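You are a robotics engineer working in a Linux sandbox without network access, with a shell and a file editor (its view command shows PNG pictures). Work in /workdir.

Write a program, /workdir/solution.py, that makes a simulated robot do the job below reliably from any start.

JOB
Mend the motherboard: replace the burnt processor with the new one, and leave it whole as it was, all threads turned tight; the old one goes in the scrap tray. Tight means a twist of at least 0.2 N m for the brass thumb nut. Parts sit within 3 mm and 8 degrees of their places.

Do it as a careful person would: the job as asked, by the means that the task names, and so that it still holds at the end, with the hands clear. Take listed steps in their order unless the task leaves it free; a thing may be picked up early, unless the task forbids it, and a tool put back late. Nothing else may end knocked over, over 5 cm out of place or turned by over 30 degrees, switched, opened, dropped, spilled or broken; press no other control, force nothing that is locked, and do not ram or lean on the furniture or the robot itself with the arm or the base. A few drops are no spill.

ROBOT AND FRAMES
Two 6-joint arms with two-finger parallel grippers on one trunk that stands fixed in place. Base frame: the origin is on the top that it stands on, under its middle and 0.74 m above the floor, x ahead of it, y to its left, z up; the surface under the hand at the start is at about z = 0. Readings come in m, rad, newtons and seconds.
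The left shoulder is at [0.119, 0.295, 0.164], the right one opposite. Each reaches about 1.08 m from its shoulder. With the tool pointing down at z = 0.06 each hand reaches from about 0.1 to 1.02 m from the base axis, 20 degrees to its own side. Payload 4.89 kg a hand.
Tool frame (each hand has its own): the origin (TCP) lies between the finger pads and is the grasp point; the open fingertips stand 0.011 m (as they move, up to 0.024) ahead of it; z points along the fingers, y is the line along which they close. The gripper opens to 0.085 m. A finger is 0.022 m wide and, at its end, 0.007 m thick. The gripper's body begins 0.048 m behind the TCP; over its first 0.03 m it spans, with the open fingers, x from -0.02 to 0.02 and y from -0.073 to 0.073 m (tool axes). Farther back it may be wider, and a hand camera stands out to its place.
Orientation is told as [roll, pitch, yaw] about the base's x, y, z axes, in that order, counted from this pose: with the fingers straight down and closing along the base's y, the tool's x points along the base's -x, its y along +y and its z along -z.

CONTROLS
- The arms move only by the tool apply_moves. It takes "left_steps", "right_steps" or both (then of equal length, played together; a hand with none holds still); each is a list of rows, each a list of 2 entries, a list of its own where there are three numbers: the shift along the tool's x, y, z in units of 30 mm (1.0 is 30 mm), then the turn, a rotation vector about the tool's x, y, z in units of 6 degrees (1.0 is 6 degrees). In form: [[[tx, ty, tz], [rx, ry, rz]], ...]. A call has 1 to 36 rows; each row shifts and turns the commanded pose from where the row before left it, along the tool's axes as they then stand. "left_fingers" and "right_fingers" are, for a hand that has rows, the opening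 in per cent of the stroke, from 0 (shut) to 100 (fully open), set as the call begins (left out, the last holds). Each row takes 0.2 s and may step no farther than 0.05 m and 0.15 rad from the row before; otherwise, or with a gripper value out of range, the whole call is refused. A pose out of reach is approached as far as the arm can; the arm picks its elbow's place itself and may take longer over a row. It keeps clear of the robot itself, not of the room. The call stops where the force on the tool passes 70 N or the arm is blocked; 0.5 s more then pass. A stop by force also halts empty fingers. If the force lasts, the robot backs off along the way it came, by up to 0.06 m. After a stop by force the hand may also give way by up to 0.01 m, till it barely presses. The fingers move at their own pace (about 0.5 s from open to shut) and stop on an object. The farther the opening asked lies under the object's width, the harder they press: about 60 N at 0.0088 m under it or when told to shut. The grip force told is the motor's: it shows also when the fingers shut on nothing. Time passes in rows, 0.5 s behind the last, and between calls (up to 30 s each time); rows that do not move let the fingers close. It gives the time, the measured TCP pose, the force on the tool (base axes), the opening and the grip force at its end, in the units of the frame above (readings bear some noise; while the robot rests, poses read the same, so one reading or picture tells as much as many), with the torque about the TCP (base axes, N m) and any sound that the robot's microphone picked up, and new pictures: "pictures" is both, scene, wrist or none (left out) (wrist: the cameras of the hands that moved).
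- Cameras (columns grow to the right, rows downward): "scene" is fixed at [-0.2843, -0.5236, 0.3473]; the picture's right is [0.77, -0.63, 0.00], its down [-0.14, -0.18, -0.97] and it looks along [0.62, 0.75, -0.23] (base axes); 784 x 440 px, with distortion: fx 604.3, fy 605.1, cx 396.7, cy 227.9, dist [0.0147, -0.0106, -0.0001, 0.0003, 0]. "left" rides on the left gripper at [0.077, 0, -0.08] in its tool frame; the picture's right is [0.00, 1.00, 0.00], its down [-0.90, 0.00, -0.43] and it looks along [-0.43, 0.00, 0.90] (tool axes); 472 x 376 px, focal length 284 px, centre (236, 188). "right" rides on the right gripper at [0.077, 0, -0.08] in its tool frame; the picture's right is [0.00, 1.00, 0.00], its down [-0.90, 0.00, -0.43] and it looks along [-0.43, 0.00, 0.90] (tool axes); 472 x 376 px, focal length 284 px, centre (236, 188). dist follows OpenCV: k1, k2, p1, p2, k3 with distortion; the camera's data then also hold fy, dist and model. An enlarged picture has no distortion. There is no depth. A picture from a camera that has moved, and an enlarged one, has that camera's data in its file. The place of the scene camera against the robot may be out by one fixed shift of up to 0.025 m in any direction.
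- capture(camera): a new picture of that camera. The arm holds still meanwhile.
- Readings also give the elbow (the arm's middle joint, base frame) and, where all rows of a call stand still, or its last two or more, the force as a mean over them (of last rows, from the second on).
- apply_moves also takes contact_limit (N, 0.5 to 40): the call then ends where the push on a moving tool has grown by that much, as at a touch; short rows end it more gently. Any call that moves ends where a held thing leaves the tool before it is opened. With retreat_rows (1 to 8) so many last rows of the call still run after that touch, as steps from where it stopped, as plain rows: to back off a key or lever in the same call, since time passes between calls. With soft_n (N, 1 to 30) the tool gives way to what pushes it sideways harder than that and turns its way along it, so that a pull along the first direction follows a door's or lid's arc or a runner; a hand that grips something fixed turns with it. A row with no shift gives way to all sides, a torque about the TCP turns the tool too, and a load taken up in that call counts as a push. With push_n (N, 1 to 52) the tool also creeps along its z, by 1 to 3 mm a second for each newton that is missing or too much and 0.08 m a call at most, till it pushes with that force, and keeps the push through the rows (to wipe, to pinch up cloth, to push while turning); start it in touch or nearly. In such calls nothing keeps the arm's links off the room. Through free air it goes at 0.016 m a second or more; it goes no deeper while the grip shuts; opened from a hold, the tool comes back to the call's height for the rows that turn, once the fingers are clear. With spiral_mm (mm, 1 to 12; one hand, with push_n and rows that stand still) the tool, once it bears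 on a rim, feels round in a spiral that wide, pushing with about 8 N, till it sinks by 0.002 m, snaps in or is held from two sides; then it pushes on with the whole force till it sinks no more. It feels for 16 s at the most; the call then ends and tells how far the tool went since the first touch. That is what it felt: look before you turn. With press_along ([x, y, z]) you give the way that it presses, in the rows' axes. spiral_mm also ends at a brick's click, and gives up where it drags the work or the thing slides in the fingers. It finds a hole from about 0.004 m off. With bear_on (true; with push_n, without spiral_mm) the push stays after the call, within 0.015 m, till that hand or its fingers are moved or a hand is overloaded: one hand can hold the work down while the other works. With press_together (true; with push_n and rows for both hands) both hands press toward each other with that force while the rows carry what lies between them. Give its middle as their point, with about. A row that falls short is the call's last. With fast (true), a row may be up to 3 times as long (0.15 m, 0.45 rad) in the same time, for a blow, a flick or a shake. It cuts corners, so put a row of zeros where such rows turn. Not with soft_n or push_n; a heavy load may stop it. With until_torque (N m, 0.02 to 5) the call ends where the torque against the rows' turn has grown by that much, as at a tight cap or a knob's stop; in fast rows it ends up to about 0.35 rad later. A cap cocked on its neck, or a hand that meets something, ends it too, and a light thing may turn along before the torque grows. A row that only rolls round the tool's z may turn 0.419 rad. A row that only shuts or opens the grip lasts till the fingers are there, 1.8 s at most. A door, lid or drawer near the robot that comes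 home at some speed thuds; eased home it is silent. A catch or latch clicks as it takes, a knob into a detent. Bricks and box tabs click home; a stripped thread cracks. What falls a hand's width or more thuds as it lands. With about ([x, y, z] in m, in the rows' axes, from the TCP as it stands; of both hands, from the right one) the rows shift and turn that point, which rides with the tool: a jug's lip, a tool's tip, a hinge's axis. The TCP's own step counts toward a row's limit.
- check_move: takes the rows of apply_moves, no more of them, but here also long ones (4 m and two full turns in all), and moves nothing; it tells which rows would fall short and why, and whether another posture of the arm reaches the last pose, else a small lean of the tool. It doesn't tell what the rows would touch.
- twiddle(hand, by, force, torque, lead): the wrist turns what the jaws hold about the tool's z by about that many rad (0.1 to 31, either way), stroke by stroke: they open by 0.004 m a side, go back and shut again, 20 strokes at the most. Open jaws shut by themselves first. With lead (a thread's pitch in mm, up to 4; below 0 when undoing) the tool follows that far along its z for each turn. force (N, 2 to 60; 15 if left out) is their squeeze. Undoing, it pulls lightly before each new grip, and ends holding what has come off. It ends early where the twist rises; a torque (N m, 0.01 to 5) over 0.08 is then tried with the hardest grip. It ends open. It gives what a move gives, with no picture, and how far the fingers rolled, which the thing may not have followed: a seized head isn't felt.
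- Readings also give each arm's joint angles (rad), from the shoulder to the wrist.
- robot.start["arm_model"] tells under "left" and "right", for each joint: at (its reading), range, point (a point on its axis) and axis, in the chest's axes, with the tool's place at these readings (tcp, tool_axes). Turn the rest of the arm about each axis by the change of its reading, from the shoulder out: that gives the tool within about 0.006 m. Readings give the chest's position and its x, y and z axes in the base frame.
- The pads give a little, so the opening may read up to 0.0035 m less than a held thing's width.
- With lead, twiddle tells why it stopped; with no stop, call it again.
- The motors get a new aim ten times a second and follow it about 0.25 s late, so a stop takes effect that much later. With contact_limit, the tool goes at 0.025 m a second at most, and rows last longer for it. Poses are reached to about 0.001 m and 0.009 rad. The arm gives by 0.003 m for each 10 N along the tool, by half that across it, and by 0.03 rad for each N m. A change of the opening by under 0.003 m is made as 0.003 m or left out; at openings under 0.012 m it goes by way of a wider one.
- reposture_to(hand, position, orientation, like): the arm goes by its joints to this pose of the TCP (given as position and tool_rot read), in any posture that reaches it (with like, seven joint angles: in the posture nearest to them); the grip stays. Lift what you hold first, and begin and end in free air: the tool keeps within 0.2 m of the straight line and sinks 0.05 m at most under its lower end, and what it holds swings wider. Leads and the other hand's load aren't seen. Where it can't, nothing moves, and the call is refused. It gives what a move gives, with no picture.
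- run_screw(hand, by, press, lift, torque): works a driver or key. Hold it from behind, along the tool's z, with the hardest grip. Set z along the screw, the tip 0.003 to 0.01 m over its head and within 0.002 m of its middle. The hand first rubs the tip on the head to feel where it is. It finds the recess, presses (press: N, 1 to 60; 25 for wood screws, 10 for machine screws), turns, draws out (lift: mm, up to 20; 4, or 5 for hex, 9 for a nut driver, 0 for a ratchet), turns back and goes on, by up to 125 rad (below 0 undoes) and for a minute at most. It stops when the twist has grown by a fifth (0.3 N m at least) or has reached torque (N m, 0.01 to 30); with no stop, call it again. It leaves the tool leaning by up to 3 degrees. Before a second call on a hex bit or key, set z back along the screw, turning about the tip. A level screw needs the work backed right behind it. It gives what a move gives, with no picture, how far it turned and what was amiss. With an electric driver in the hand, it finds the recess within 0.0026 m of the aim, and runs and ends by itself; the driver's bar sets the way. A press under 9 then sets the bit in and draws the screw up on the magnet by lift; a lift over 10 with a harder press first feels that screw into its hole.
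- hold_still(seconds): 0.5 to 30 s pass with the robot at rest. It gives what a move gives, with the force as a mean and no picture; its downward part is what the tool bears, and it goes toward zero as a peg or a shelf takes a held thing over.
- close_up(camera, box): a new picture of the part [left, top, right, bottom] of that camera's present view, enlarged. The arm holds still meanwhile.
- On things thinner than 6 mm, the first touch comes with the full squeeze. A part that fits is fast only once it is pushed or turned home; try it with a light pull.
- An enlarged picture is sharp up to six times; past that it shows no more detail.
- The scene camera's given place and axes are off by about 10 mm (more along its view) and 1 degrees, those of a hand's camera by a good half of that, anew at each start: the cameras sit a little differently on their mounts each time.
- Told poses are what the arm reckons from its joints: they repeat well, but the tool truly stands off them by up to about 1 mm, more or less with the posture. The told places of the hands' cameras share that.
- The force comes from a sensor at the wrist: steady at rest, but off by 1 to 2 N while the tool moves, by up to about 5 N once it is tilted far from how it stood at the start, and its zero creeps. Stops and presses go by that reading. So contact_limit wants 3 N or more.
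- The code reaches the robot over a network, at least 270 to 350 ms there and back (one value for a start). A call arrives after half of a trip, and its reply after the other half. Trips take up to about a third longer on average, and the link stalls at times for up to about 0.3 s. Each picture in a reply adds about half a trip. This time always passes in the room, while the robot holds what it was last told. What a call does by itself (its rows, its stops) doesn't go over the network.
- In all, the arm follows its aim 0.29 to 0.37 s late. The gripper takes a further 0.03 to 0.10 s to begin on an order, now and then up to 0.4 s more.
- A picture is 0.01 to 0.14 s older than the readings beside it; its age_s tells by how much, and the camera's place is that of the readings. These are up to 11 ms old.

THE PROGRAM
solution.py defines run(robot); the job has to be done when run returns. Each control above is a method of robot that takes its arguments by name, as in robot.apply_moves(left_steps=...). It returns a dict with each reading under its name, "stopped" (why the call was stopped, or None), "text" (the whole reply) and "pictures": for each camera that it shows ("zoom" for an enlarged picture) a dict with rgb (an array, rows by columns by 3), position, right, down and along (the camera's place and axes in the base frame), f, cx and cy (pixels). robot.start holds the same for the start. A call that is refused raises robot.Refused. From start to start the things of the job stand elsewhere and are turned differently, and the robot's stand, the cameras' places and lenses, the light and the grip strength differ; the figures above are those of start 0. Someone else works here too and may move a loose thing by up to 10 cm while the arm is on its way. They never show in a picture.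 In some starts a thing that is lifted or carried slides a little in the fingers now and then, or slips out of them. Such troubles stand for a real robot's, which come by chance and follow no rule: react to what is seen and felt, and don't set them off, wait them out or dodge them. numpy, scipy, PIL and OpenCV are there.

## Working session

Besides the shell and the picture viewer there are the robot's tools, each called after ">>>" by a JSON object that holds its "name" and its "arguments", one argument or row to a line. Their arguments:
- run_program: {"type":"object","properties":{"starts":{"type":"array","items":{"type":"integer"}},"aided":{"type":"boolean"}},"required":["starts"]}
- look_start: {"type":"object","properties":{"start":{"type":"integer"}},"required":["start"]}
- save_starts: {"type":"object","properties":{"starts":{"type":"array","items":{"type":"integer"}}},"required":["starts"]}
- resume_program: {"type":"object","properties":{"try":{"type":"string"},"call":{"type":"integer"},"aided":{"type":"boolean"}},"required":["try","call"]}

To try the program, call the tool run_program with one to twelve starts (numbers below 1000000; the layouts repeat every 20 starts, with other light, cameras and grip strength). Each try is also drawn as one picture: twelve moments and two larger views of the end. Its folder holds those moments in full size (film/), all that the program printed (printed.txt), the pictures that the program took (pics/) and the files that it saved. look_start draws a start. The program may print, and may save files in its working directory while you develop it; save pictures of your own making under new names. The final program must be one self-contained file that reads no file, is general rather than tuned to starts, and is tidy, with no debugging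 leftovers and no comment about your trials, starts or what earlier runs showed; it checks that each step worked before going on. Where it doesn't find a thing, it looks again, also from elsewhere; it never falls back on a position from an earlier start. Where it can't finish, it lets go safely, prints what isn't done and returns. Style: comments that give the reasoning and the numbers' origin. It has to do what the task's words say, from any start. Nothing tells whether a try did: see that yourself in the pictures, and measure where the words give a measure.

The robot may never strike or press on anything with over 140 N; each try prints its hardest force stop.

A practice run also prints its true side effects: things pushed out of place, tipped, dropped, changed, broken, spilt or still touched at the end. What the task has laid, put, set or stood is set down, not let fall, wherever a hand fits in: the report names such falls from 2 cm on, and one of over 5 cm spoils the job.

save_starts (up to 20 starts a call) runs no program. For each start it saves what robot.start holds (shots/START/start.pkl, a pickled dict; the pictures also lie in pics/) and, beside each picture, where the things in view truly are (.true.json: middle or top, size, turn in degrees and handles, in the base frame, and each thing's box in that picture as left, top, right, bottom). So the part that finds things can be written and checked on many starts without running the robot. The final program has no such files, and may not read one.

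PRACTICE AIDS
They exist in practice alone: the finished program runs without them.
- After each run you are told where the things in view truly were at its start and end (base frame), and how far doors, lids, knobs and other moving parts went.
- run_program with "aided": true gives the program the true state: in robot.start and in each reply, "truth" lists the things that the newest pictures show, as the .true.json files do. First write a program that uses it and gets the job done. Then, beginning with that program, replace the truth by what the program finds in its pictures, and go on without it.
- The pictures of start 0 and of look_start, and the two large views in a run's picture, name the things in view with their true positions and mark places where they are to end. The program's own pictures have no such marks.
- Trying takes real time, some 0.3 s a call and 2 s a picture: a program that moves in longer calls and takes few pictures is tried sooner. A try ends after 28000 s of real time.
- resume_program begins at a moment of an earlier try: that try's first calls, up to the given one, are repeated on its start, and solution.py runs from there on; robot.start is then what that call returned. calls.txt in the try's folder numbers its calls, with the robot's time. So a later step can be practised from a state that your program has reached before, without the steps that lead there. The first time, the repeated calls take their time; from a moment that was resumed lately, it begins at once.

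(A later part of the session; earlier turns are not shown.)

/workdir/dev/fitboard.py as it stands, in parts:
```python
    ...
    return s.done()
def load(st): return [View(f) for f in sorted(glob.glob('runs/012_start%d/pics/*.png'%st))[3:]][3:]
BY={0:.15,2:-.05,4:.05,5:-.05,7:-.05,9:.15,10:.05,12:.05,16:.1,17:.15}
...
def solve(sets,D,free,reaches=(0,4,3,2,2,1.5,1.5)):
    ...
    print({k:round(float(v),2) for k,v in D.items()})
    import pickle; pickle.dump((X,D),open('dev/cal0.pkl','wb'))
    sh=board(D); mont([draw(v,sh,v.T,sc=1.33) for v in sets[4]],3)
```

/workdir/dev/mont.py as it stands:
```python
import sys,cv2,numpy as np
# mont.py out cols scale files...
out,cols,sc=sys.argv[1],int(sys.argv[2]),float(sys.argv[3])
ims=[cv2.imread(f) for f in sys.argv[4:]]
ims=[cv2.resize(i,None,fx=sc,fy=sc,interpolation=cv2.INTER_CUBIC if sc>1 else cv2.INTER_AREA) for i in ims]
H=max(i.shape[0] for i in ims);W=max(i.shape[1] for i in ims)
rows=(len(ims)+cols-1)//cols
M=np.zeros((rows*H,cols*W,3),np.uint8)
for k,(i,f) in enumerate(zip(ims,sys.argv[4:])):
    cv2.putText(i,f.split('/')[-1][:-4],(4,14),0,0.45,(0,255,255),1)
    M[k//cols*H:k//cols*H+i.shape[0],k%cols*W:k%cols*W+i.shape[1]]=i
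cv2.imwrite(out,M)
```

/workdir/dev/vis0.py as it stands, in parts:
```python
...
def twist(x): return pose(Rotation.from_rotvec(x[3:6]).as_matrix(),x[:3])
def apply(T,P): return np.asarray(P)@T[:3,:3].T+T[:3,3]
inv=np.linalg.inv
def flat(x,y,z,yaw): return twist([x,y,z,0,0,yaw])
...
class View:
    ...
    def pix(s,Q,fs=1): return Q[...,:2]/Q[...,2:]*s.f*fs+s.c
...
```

View /workdir/pics/m.png

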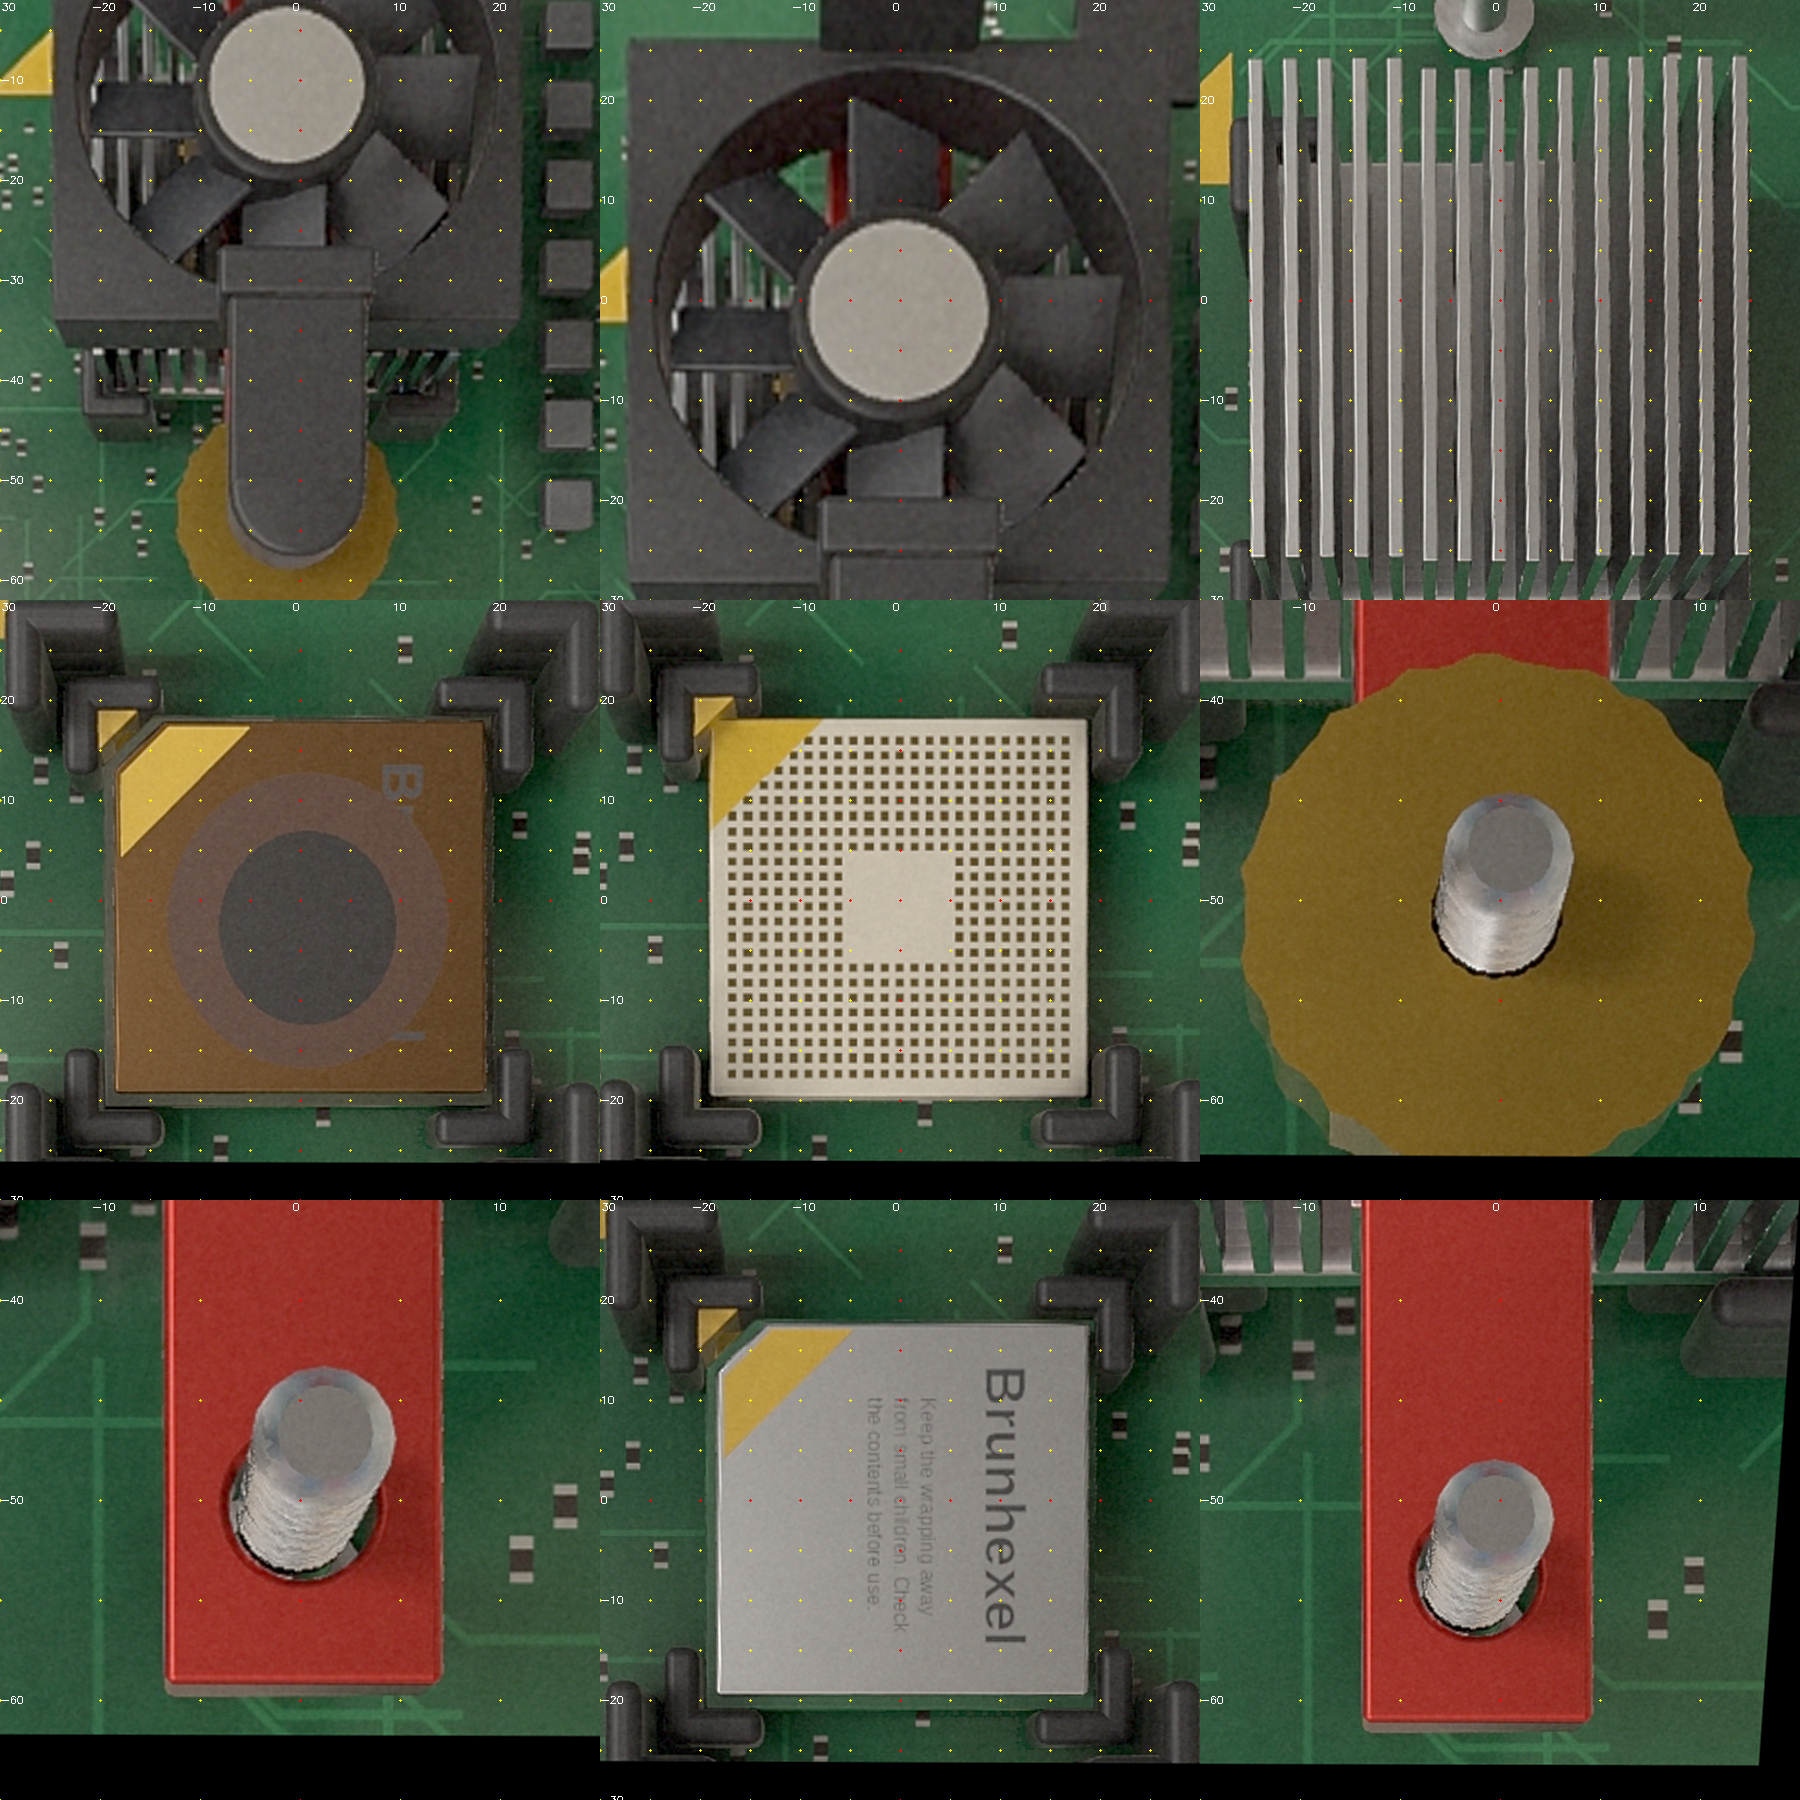

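```bash
cd /workdir; cat > dev/t3.py <<'E'
import sys; sys.path.insert(0,'dev')
import fitboard as fb, pickle, glob
from vis0 import *
X,D=pickle.load(open('dev/cal0.pkl','rb'))
for k in ('zp','cz','hz','pz'): D[k]+=1.6
sets={k:fb.load(k)+[View(sorted(glob.glob('runs/012_start%d/pics/*.png'%k))[5])] for k in fb.BY}
X,D=fb.solve(sets,D,[],(0,3,2,2,1.5,1.5)); pickle.dump((X,D),open('dev/cal2.pkl','wb'))
pts=dict(bench=[(0,-130,0),(0,130,0),(-105,60,0),(60,-125,0),(60,125,0)],pcb=[(20,70,18.6),(-40,-40,18.6),(35,-50,18.6),(-45,65,18.6)],hub=[(0,0,80)],body=[(23,23,80),(-23,-23,80),(23,-23,80)],nut=[(10,50,80),(-10,-50,80),(10,-50,80),(-10,50,80)],tri=[(-35,35,18.6)],con=[(-25,-77,30)])
for k,vs in sets.items():
    tr={t['name']:t for f in glob.glob('shots/%d/pics/*.true.json'%k) for t in json.load(open(f))['things']}
    out=[]
    def col(P,vs):
        c=[]
        for v in vs:
            uv=v.pix(apply(inv(v.cam),P))
            for u in uv:
                if 3<u[0]<468 and 3<u[1]<245: c.append(v.img[int(u[1]+.5),int(u[0]+.5)])
        return np.median(c,0).astype(int) if c else np.zeros(3,int)
    for n,P in pts.items(): out.append('%s %s'%(n,col(apply(vs[0].T,np.array(P)/1e3),vs[:4])))
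    sv=[View(f) for f in sorted(glob.glob('runs/012_start%d/pics/*.png'%k))[3:6]]
    for v in sv: v.cam=v.told@twist(X[k][:6])
    for n,t in tr.items():
        if 'tray' in n: out.append('tray %s'%col([t['centre']],sv))
        if 'new' in n:
            out.append('cpu %s'%col([t['centre']],sv)); out.append('pad %s'%col(apply(flat(*t['centre'][:2],0,np.radians(t['yaw'])),[[.029,0,.003],[-.029,0,.003],[0,.029,.003],[0,-.029,.003]]),sv))
    print(k,' '.join(out).replace('[ ','[').replace('  ',' '))
E
python3 dev/t3.py; python3 dev/t2.py >/dev/null; python3 dev/mont.py pics/m.png 5 0.8 $(for s in 0 2 4 5 7 9 10 12 16 17; do ls runs/012_start$s/pics/00[89]_right.png; done) $(for s in 0 2 4 5 7; do ls runs/012_start$s/pics/006_right.png; done)
```

```text
rms 0.22783212070066847 w 0.6900045304615403
0 bench [85 99 114] pcb [41 73 45] hub [187 180 170] body [50 48 48] nut [70 49 19] tri [125 101 48] con [211 201 183] cpu [235 232 231] pad [173 115 121]Traceback (most recent call last):
  File "/workdir/dev/t3.py", line 23, in <module>
    if 'tray' in n: out.append('tray %s'%col([t['centre']],sv))
                                              ~^^^^^^^^^^
KeyError: 'centre'
```

View /workdir/pics/m.png

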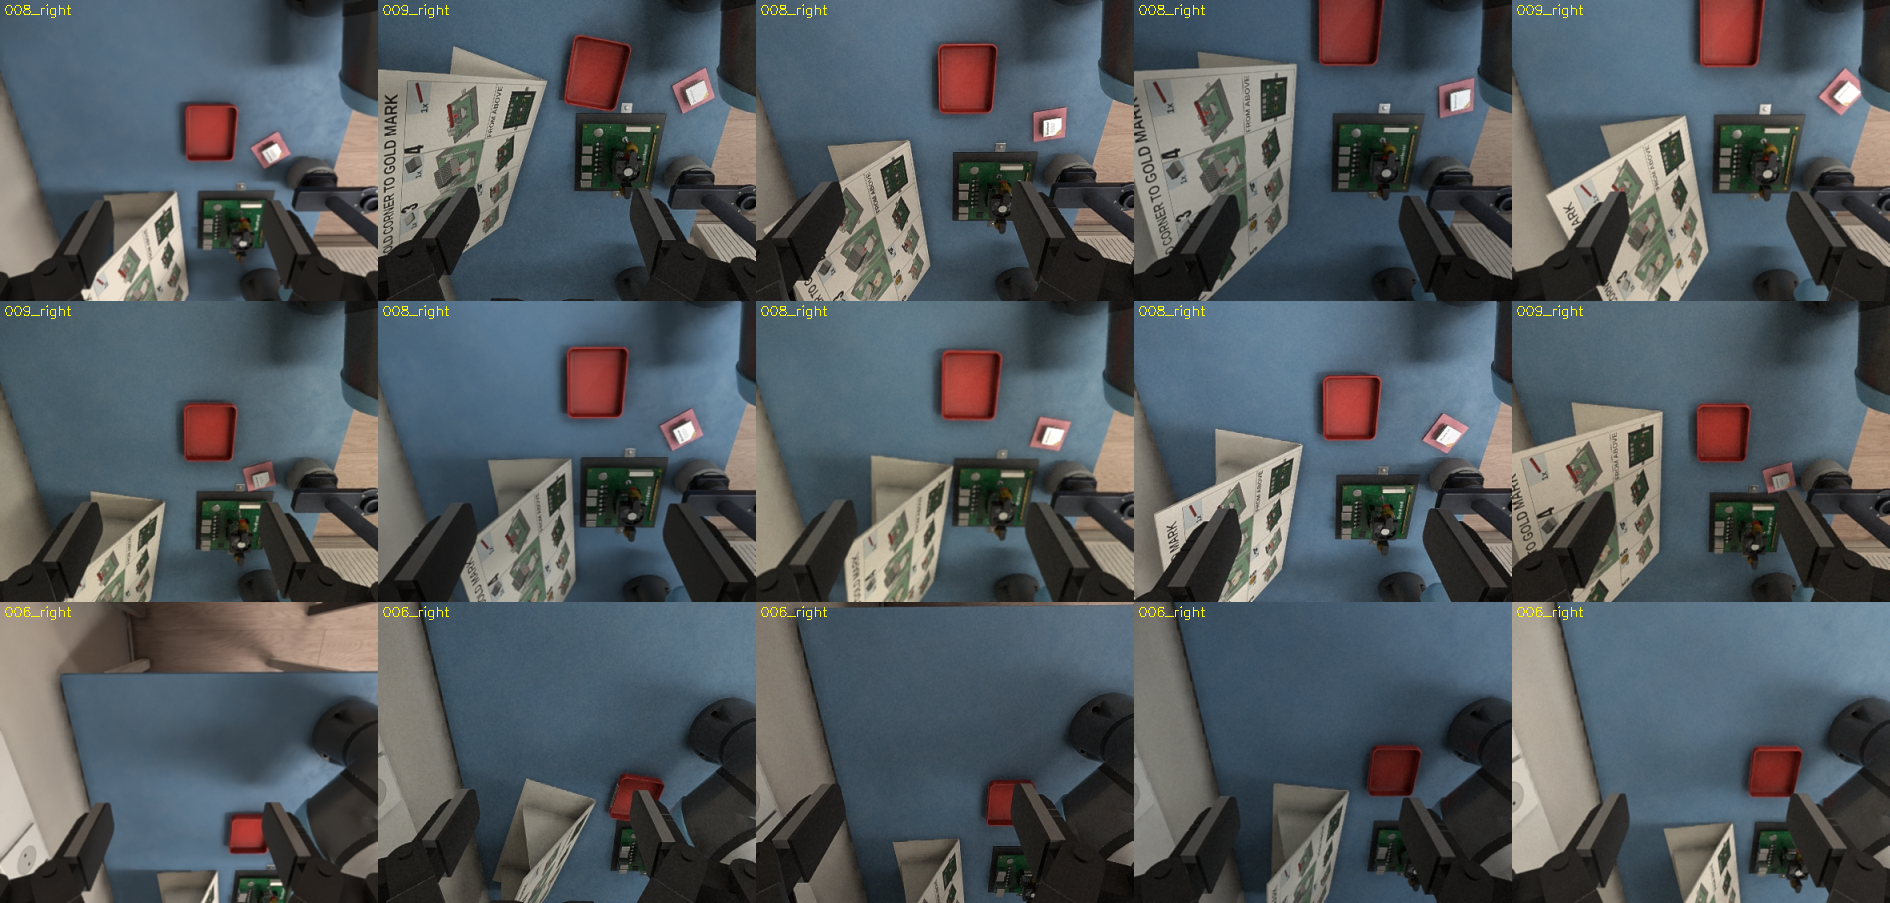

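```bash
cd /workdir; python3 - <<'E'
import json,glob
for f in glob.glob('shots/2/pics/*.true.json'):
    for t in json.load(open(f))['things']:
        if 'tray' in t['name']: print(t)
E
sed -i "s/col(\[t\['centre'\]\],sv))$/col([t.get('centre') or t.get('top') or t.get('middle')],sv))/" dev/t3.py; sed -i "s/^X,D=fb.solve.*/X,D=pickle.load(open('dev\/cal2.pkl','rb'))\nfor k,vs in sets.items():\n    for v in vs: x=X[k]; v.cam=v.told@twist(x[:6]); v.T=flat(.165,fb.BY[k],0,0)@twist([x[6],x[7],0,0,0,x[9]])/" dev/t3.py; python3 dev/t3.py
```

```text
{'name': 'scrap tray inside', 'top': [0.238, -0.237, 0.004], 'size': [0.124, 0.104], 'yaw': 80.0}
{'name': 'scrap tray', 'centre': [0.238, -0.237, 0.013], 'size': [0.13, 0.11, 0.026], 'yaw': 80.0, 'tilt': 0, 'foot_top_z': [0.0, 0.026], 'box': [386, 289, 471, 340]}
{'name': 'scrap tray inside', 'top': [0.238, -0.237, 0.004], 'size': [0.124, 0.104], 'yaw': 80.0}
{'name': 'scrap tray', 'centre': [0.238, -0.237, 0.013], 'size': [0.13, 0.11, 0.026], 'yaw': 80.0, 'tilt': 0, 'foot_top_z': [0.0, 0.026], 'box': [424, 0, 472, 72]}
{'name': 'scrap tray inside', 'top': [0.238, -0.237, 0.004], 'size': [0.124, 0.104], 'yaw': 80.0}
{'name': 'scrap tray', 'centre': [0.238, -0.237, 0.013], 'size': [0.13, 0.11, 0.026], 'yaw': 80.0, 'tilt': 0, 'foot_top_z': [0.0, 0.026]}
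0 bench [85 99 114] pcb [41 73 45] hub [187 180 170] body [50 48 48] nut [70 49 19] tri [125 101 48] con [211 201 183] cpu [235 232 231] pad [173 115 121]
2 bench [64 79 93] pcb [28 51 34] hub [153 152 142] body [39 39 39] nut [57 43 11] tri [88 78 41] con [170 164 149] cpu [227 225 224] pad [184 131 138] tray [91 43 39] tray [143 48 43]
4 bench [67 81 90] pcb [31 54 36] hub [147 141 131] body [36 33 33] nut [51 39 10] tri [97 78 42] con [145 137 123] cpu [227 222 217] pad [163 107 112] tray [166 58 51]
5 bench [58 73 89] pcb [25 46 31] hub [138 139 134] body [35 34 35] nut [47 36 9] tri [77 66 42] con [156 153 143] tray [112 40 37]
7 bench [79 93 106] pcb [35 56 35] hub [175 169 156] body [47 45 43] nut [64 45 17] tri [97 78 44] con [204 194 173] cpu [254 254 254] pad [207 142 145]
9 bench [74 88 95] pcb [36 60 35] hub [167 161 143] body [42 40 36] nut [62 43 15] tri [115 94 46] con [182 171 149] cpu [174 172 159] pad [131 82 81] tray [150 51 42]
10 bench [77 101 121] pcb [41 59 48] hub [168 170 163] body [42 42 43] nut [59 45 19] tri [112 97 60] con [159 157 146] cpu [241 243 243] pad [175 120 129] tray [161 64 59]
12 bench [85 104 113] pcb [48 72 51] hub [183 178 159] body [47 44 41] nut [65 48 18] tri [128 107 56] con [171 163 139] cpu [252 251 242] pad [175 128 124]
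16 bench [87 110 129] pcb [43 86 54] hub [216 212 201] body [59 59 57] nut [89 67 26] tri [145 123 61] con [228 220 203] cpu [250 250 249] pad [203 136 144] tray [187 69 61] tray [185 69 62]
17 bench [67 79 85] pcb [28 52 31] hub [151 144 128] body [36 34 31] nut [59 41 11] tri [101 82 43] con [163 151 132] cpu [124 120 112] pad [116 73 71] tray [147 47 39] tray [148 49 40]
```

```bash
cd /workdir; python3 - <<'E'
import cv2,glob,numpy as np
def px(n,*uv):
    im=cv2.imread(glob.glob('runs/%s_start4/pics/%s_*.png'%tuple(n.split('/')))[0])[...,::-1]
    return [np.median(im[v-2:v+3,u-2:u+3].reshape(-1,3),0).astype(int).tolist() for u,v in uv]
print('nut bench: top, side, hole, bench, shadow',px('007/089',(110,150),(150,28),(155,140),(400,300),(40,130)))
print('nut hand: top, side, bar, pcb, finger',px('007/081',(140,210),(160,98),(200,330),(330,60),(290,180),(350,330)))
print('bar bench',px('008/158',(215,150),(300,150),(30,138),(105,190)))
print('old',px('008/178',(110,80),(190,140),(130,140),(270,220),(370,300)))
print('new',px('009/214',(250,100),(270,220),(350,150),(200,30),(300,330)))
print('new hand',px('009/218',(250,100),(80,150),(265,235),(200,55)))
print('sink',px('008/175',(110,100),(120,100),(250,100),(257,100),(400,100),(30,250)))
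print('socket',px('008/196',(195,145),(280,228)))
print('fan',px('005/033',(210,160),(140,90),(205,30),(140,130),(400,100),(100,180)))
E
```

```text
nut bench: top, side, hole, bench, shadow [[94, 66, 16], [59, 63, 49], [28, 28, 16], [90, 111, 126], [43, 51, 57]]
nut hand: top, side, bar, pcb, finger [[110, 78, 20], [81, 74, 34], [136, 24, 13], [39, 74, 47], [95, 95, 95], [28, 27, 23]]
bar bench [[102, 19, 13], [75, 93, 107], [151, 143, 131], [34, 33, 32]]
old [[63, 40, 19], [45, 40, 38], [66, 46, 36], [193, 149, 50], [179, 137, 39]]
new [[101, 97, 93], [167, 127, 42], [155, 98, 102], [22, 44, 26], [69, 85, 98]]
new hand [[66, 62, 58], [57, 54, 51], [143, 107, 37], [18, 32, 20]]
sink [[115, 108, 99], [27, 27, 23], [111, 105, 98], [54, 50, 46], [76, 94, 110], [50, 62, 69]]
socket [[177, 165, 143], [159, 120, 27]]
fan [[195, 185, 171], [40, 37, 35], [48, 46, 44], [35, 35, 36], [95, 118, 135], [85, 105, 120]]
```

```bash
cd /workdir; python3 - <<'E'
import cv2,glob,numpy as np
for s in (0,2,4,5,7,9,10,12,16,17):
    fs=sorted(glob.glob('runs/012_start%d/pics/*.png'%s))[3:10]; o=[]
    def ch(c): c=np.log(np.array(c,float)+4); return np.round([c[0]-c[1],c[1]-c[2]],2)
    fi=[]; 
    for f in fs[:3]:
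        im=cv2.imread(f)[...,::-1].astype(float); r=np.r_[im[350:,:90].reshape(-1,3),im[350:,-90:].reshape(-1,3)]; fi.append(ch(np.median(r,0)))
    L=np.concatenate([np.log(cv2.blur(cv2.imread(f)[:250,:,::-1].astype(np.float32),(3,3))+4).reshape(-1,3) for f in fs[:3]]); ab=np.c_[L[:,0]-L[:,1],L[:,1]-L[:,2]]
    m=np.median(ab,0)
    for k in range(5): near=np.linalg.norm(ab-m,axis=1)<.12; m=ab[near].mean(0)
    print(s,'finger',*fi,'bench',np.round(m,2),np.round(ab[near].std(0),3),round(near.mean(),2),'V',np.round(np.exp(np.percentile(L[near,1],[2,50,98]))))
E
```

```text
0 finger [0.13 0.12] [0.08 0.06] [0.07 0.04] bench [-0.21 -0.14] [0.025 0.015] 0.6 V [ 55. 104. 146.]
2 finger [0.06 0.1 ] [0.03 0.07] [0.03 0.11] bench [-0.25 -0.15] [0.027 0.017] 0.54 V [ 51.  94. 128.]
4 finger [0.12 0.1 ] [0.09 0.06] [0.09 0.06] bench [-0.21 -0.14] [0.025 0.014] 0.6 V [ 57.  93. 131.]
5 finger [0.04 0.08] [0.   0.04] [0.   0.08] bench [-0.26 -0.17] [0.026 0.015] 0.51 V [ 45.  86. 118.]
7 finger [0.09 0.08] [0.06 0.06] [0.05 0.08] bench [-0.22 -0.13] [0.025 0.015] 0.52 V [ 58. 115. 147.]
9 finger [0.08 0.15] [0.06 0.16] [0.06 0.1 ] bench [-0.22 -0.09] [0.025 0.014] 0.61 V [ 52.  96. 136.]
10 finger [0.04 0.04] [0.   0.04] [0. 0.] bench [-0.26 -0.17] [0.025 0.014] 0.62 V [ 58. 104. 142.]
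12 finger [0.08 0.11] [0.06 0.12] [0.06 0.1 ] bench [-0.22 -0.1 ] [0.025 0.014] 0.61 V [ 60. 107. 141.]
16 finger [0.05 0.05] [0.03 0.06] [0.02 0.02] bench [-0.23 -0.15] [0.025 0.015] 0.58 V [ 64. 121. 156.]
17 finger [0.11 0.16] [0.08 0.15] [0.09 0.13] bench [-0.2 -0.1] [0.025 0.015] 0.5 V [ 52.  91. 128.]
```

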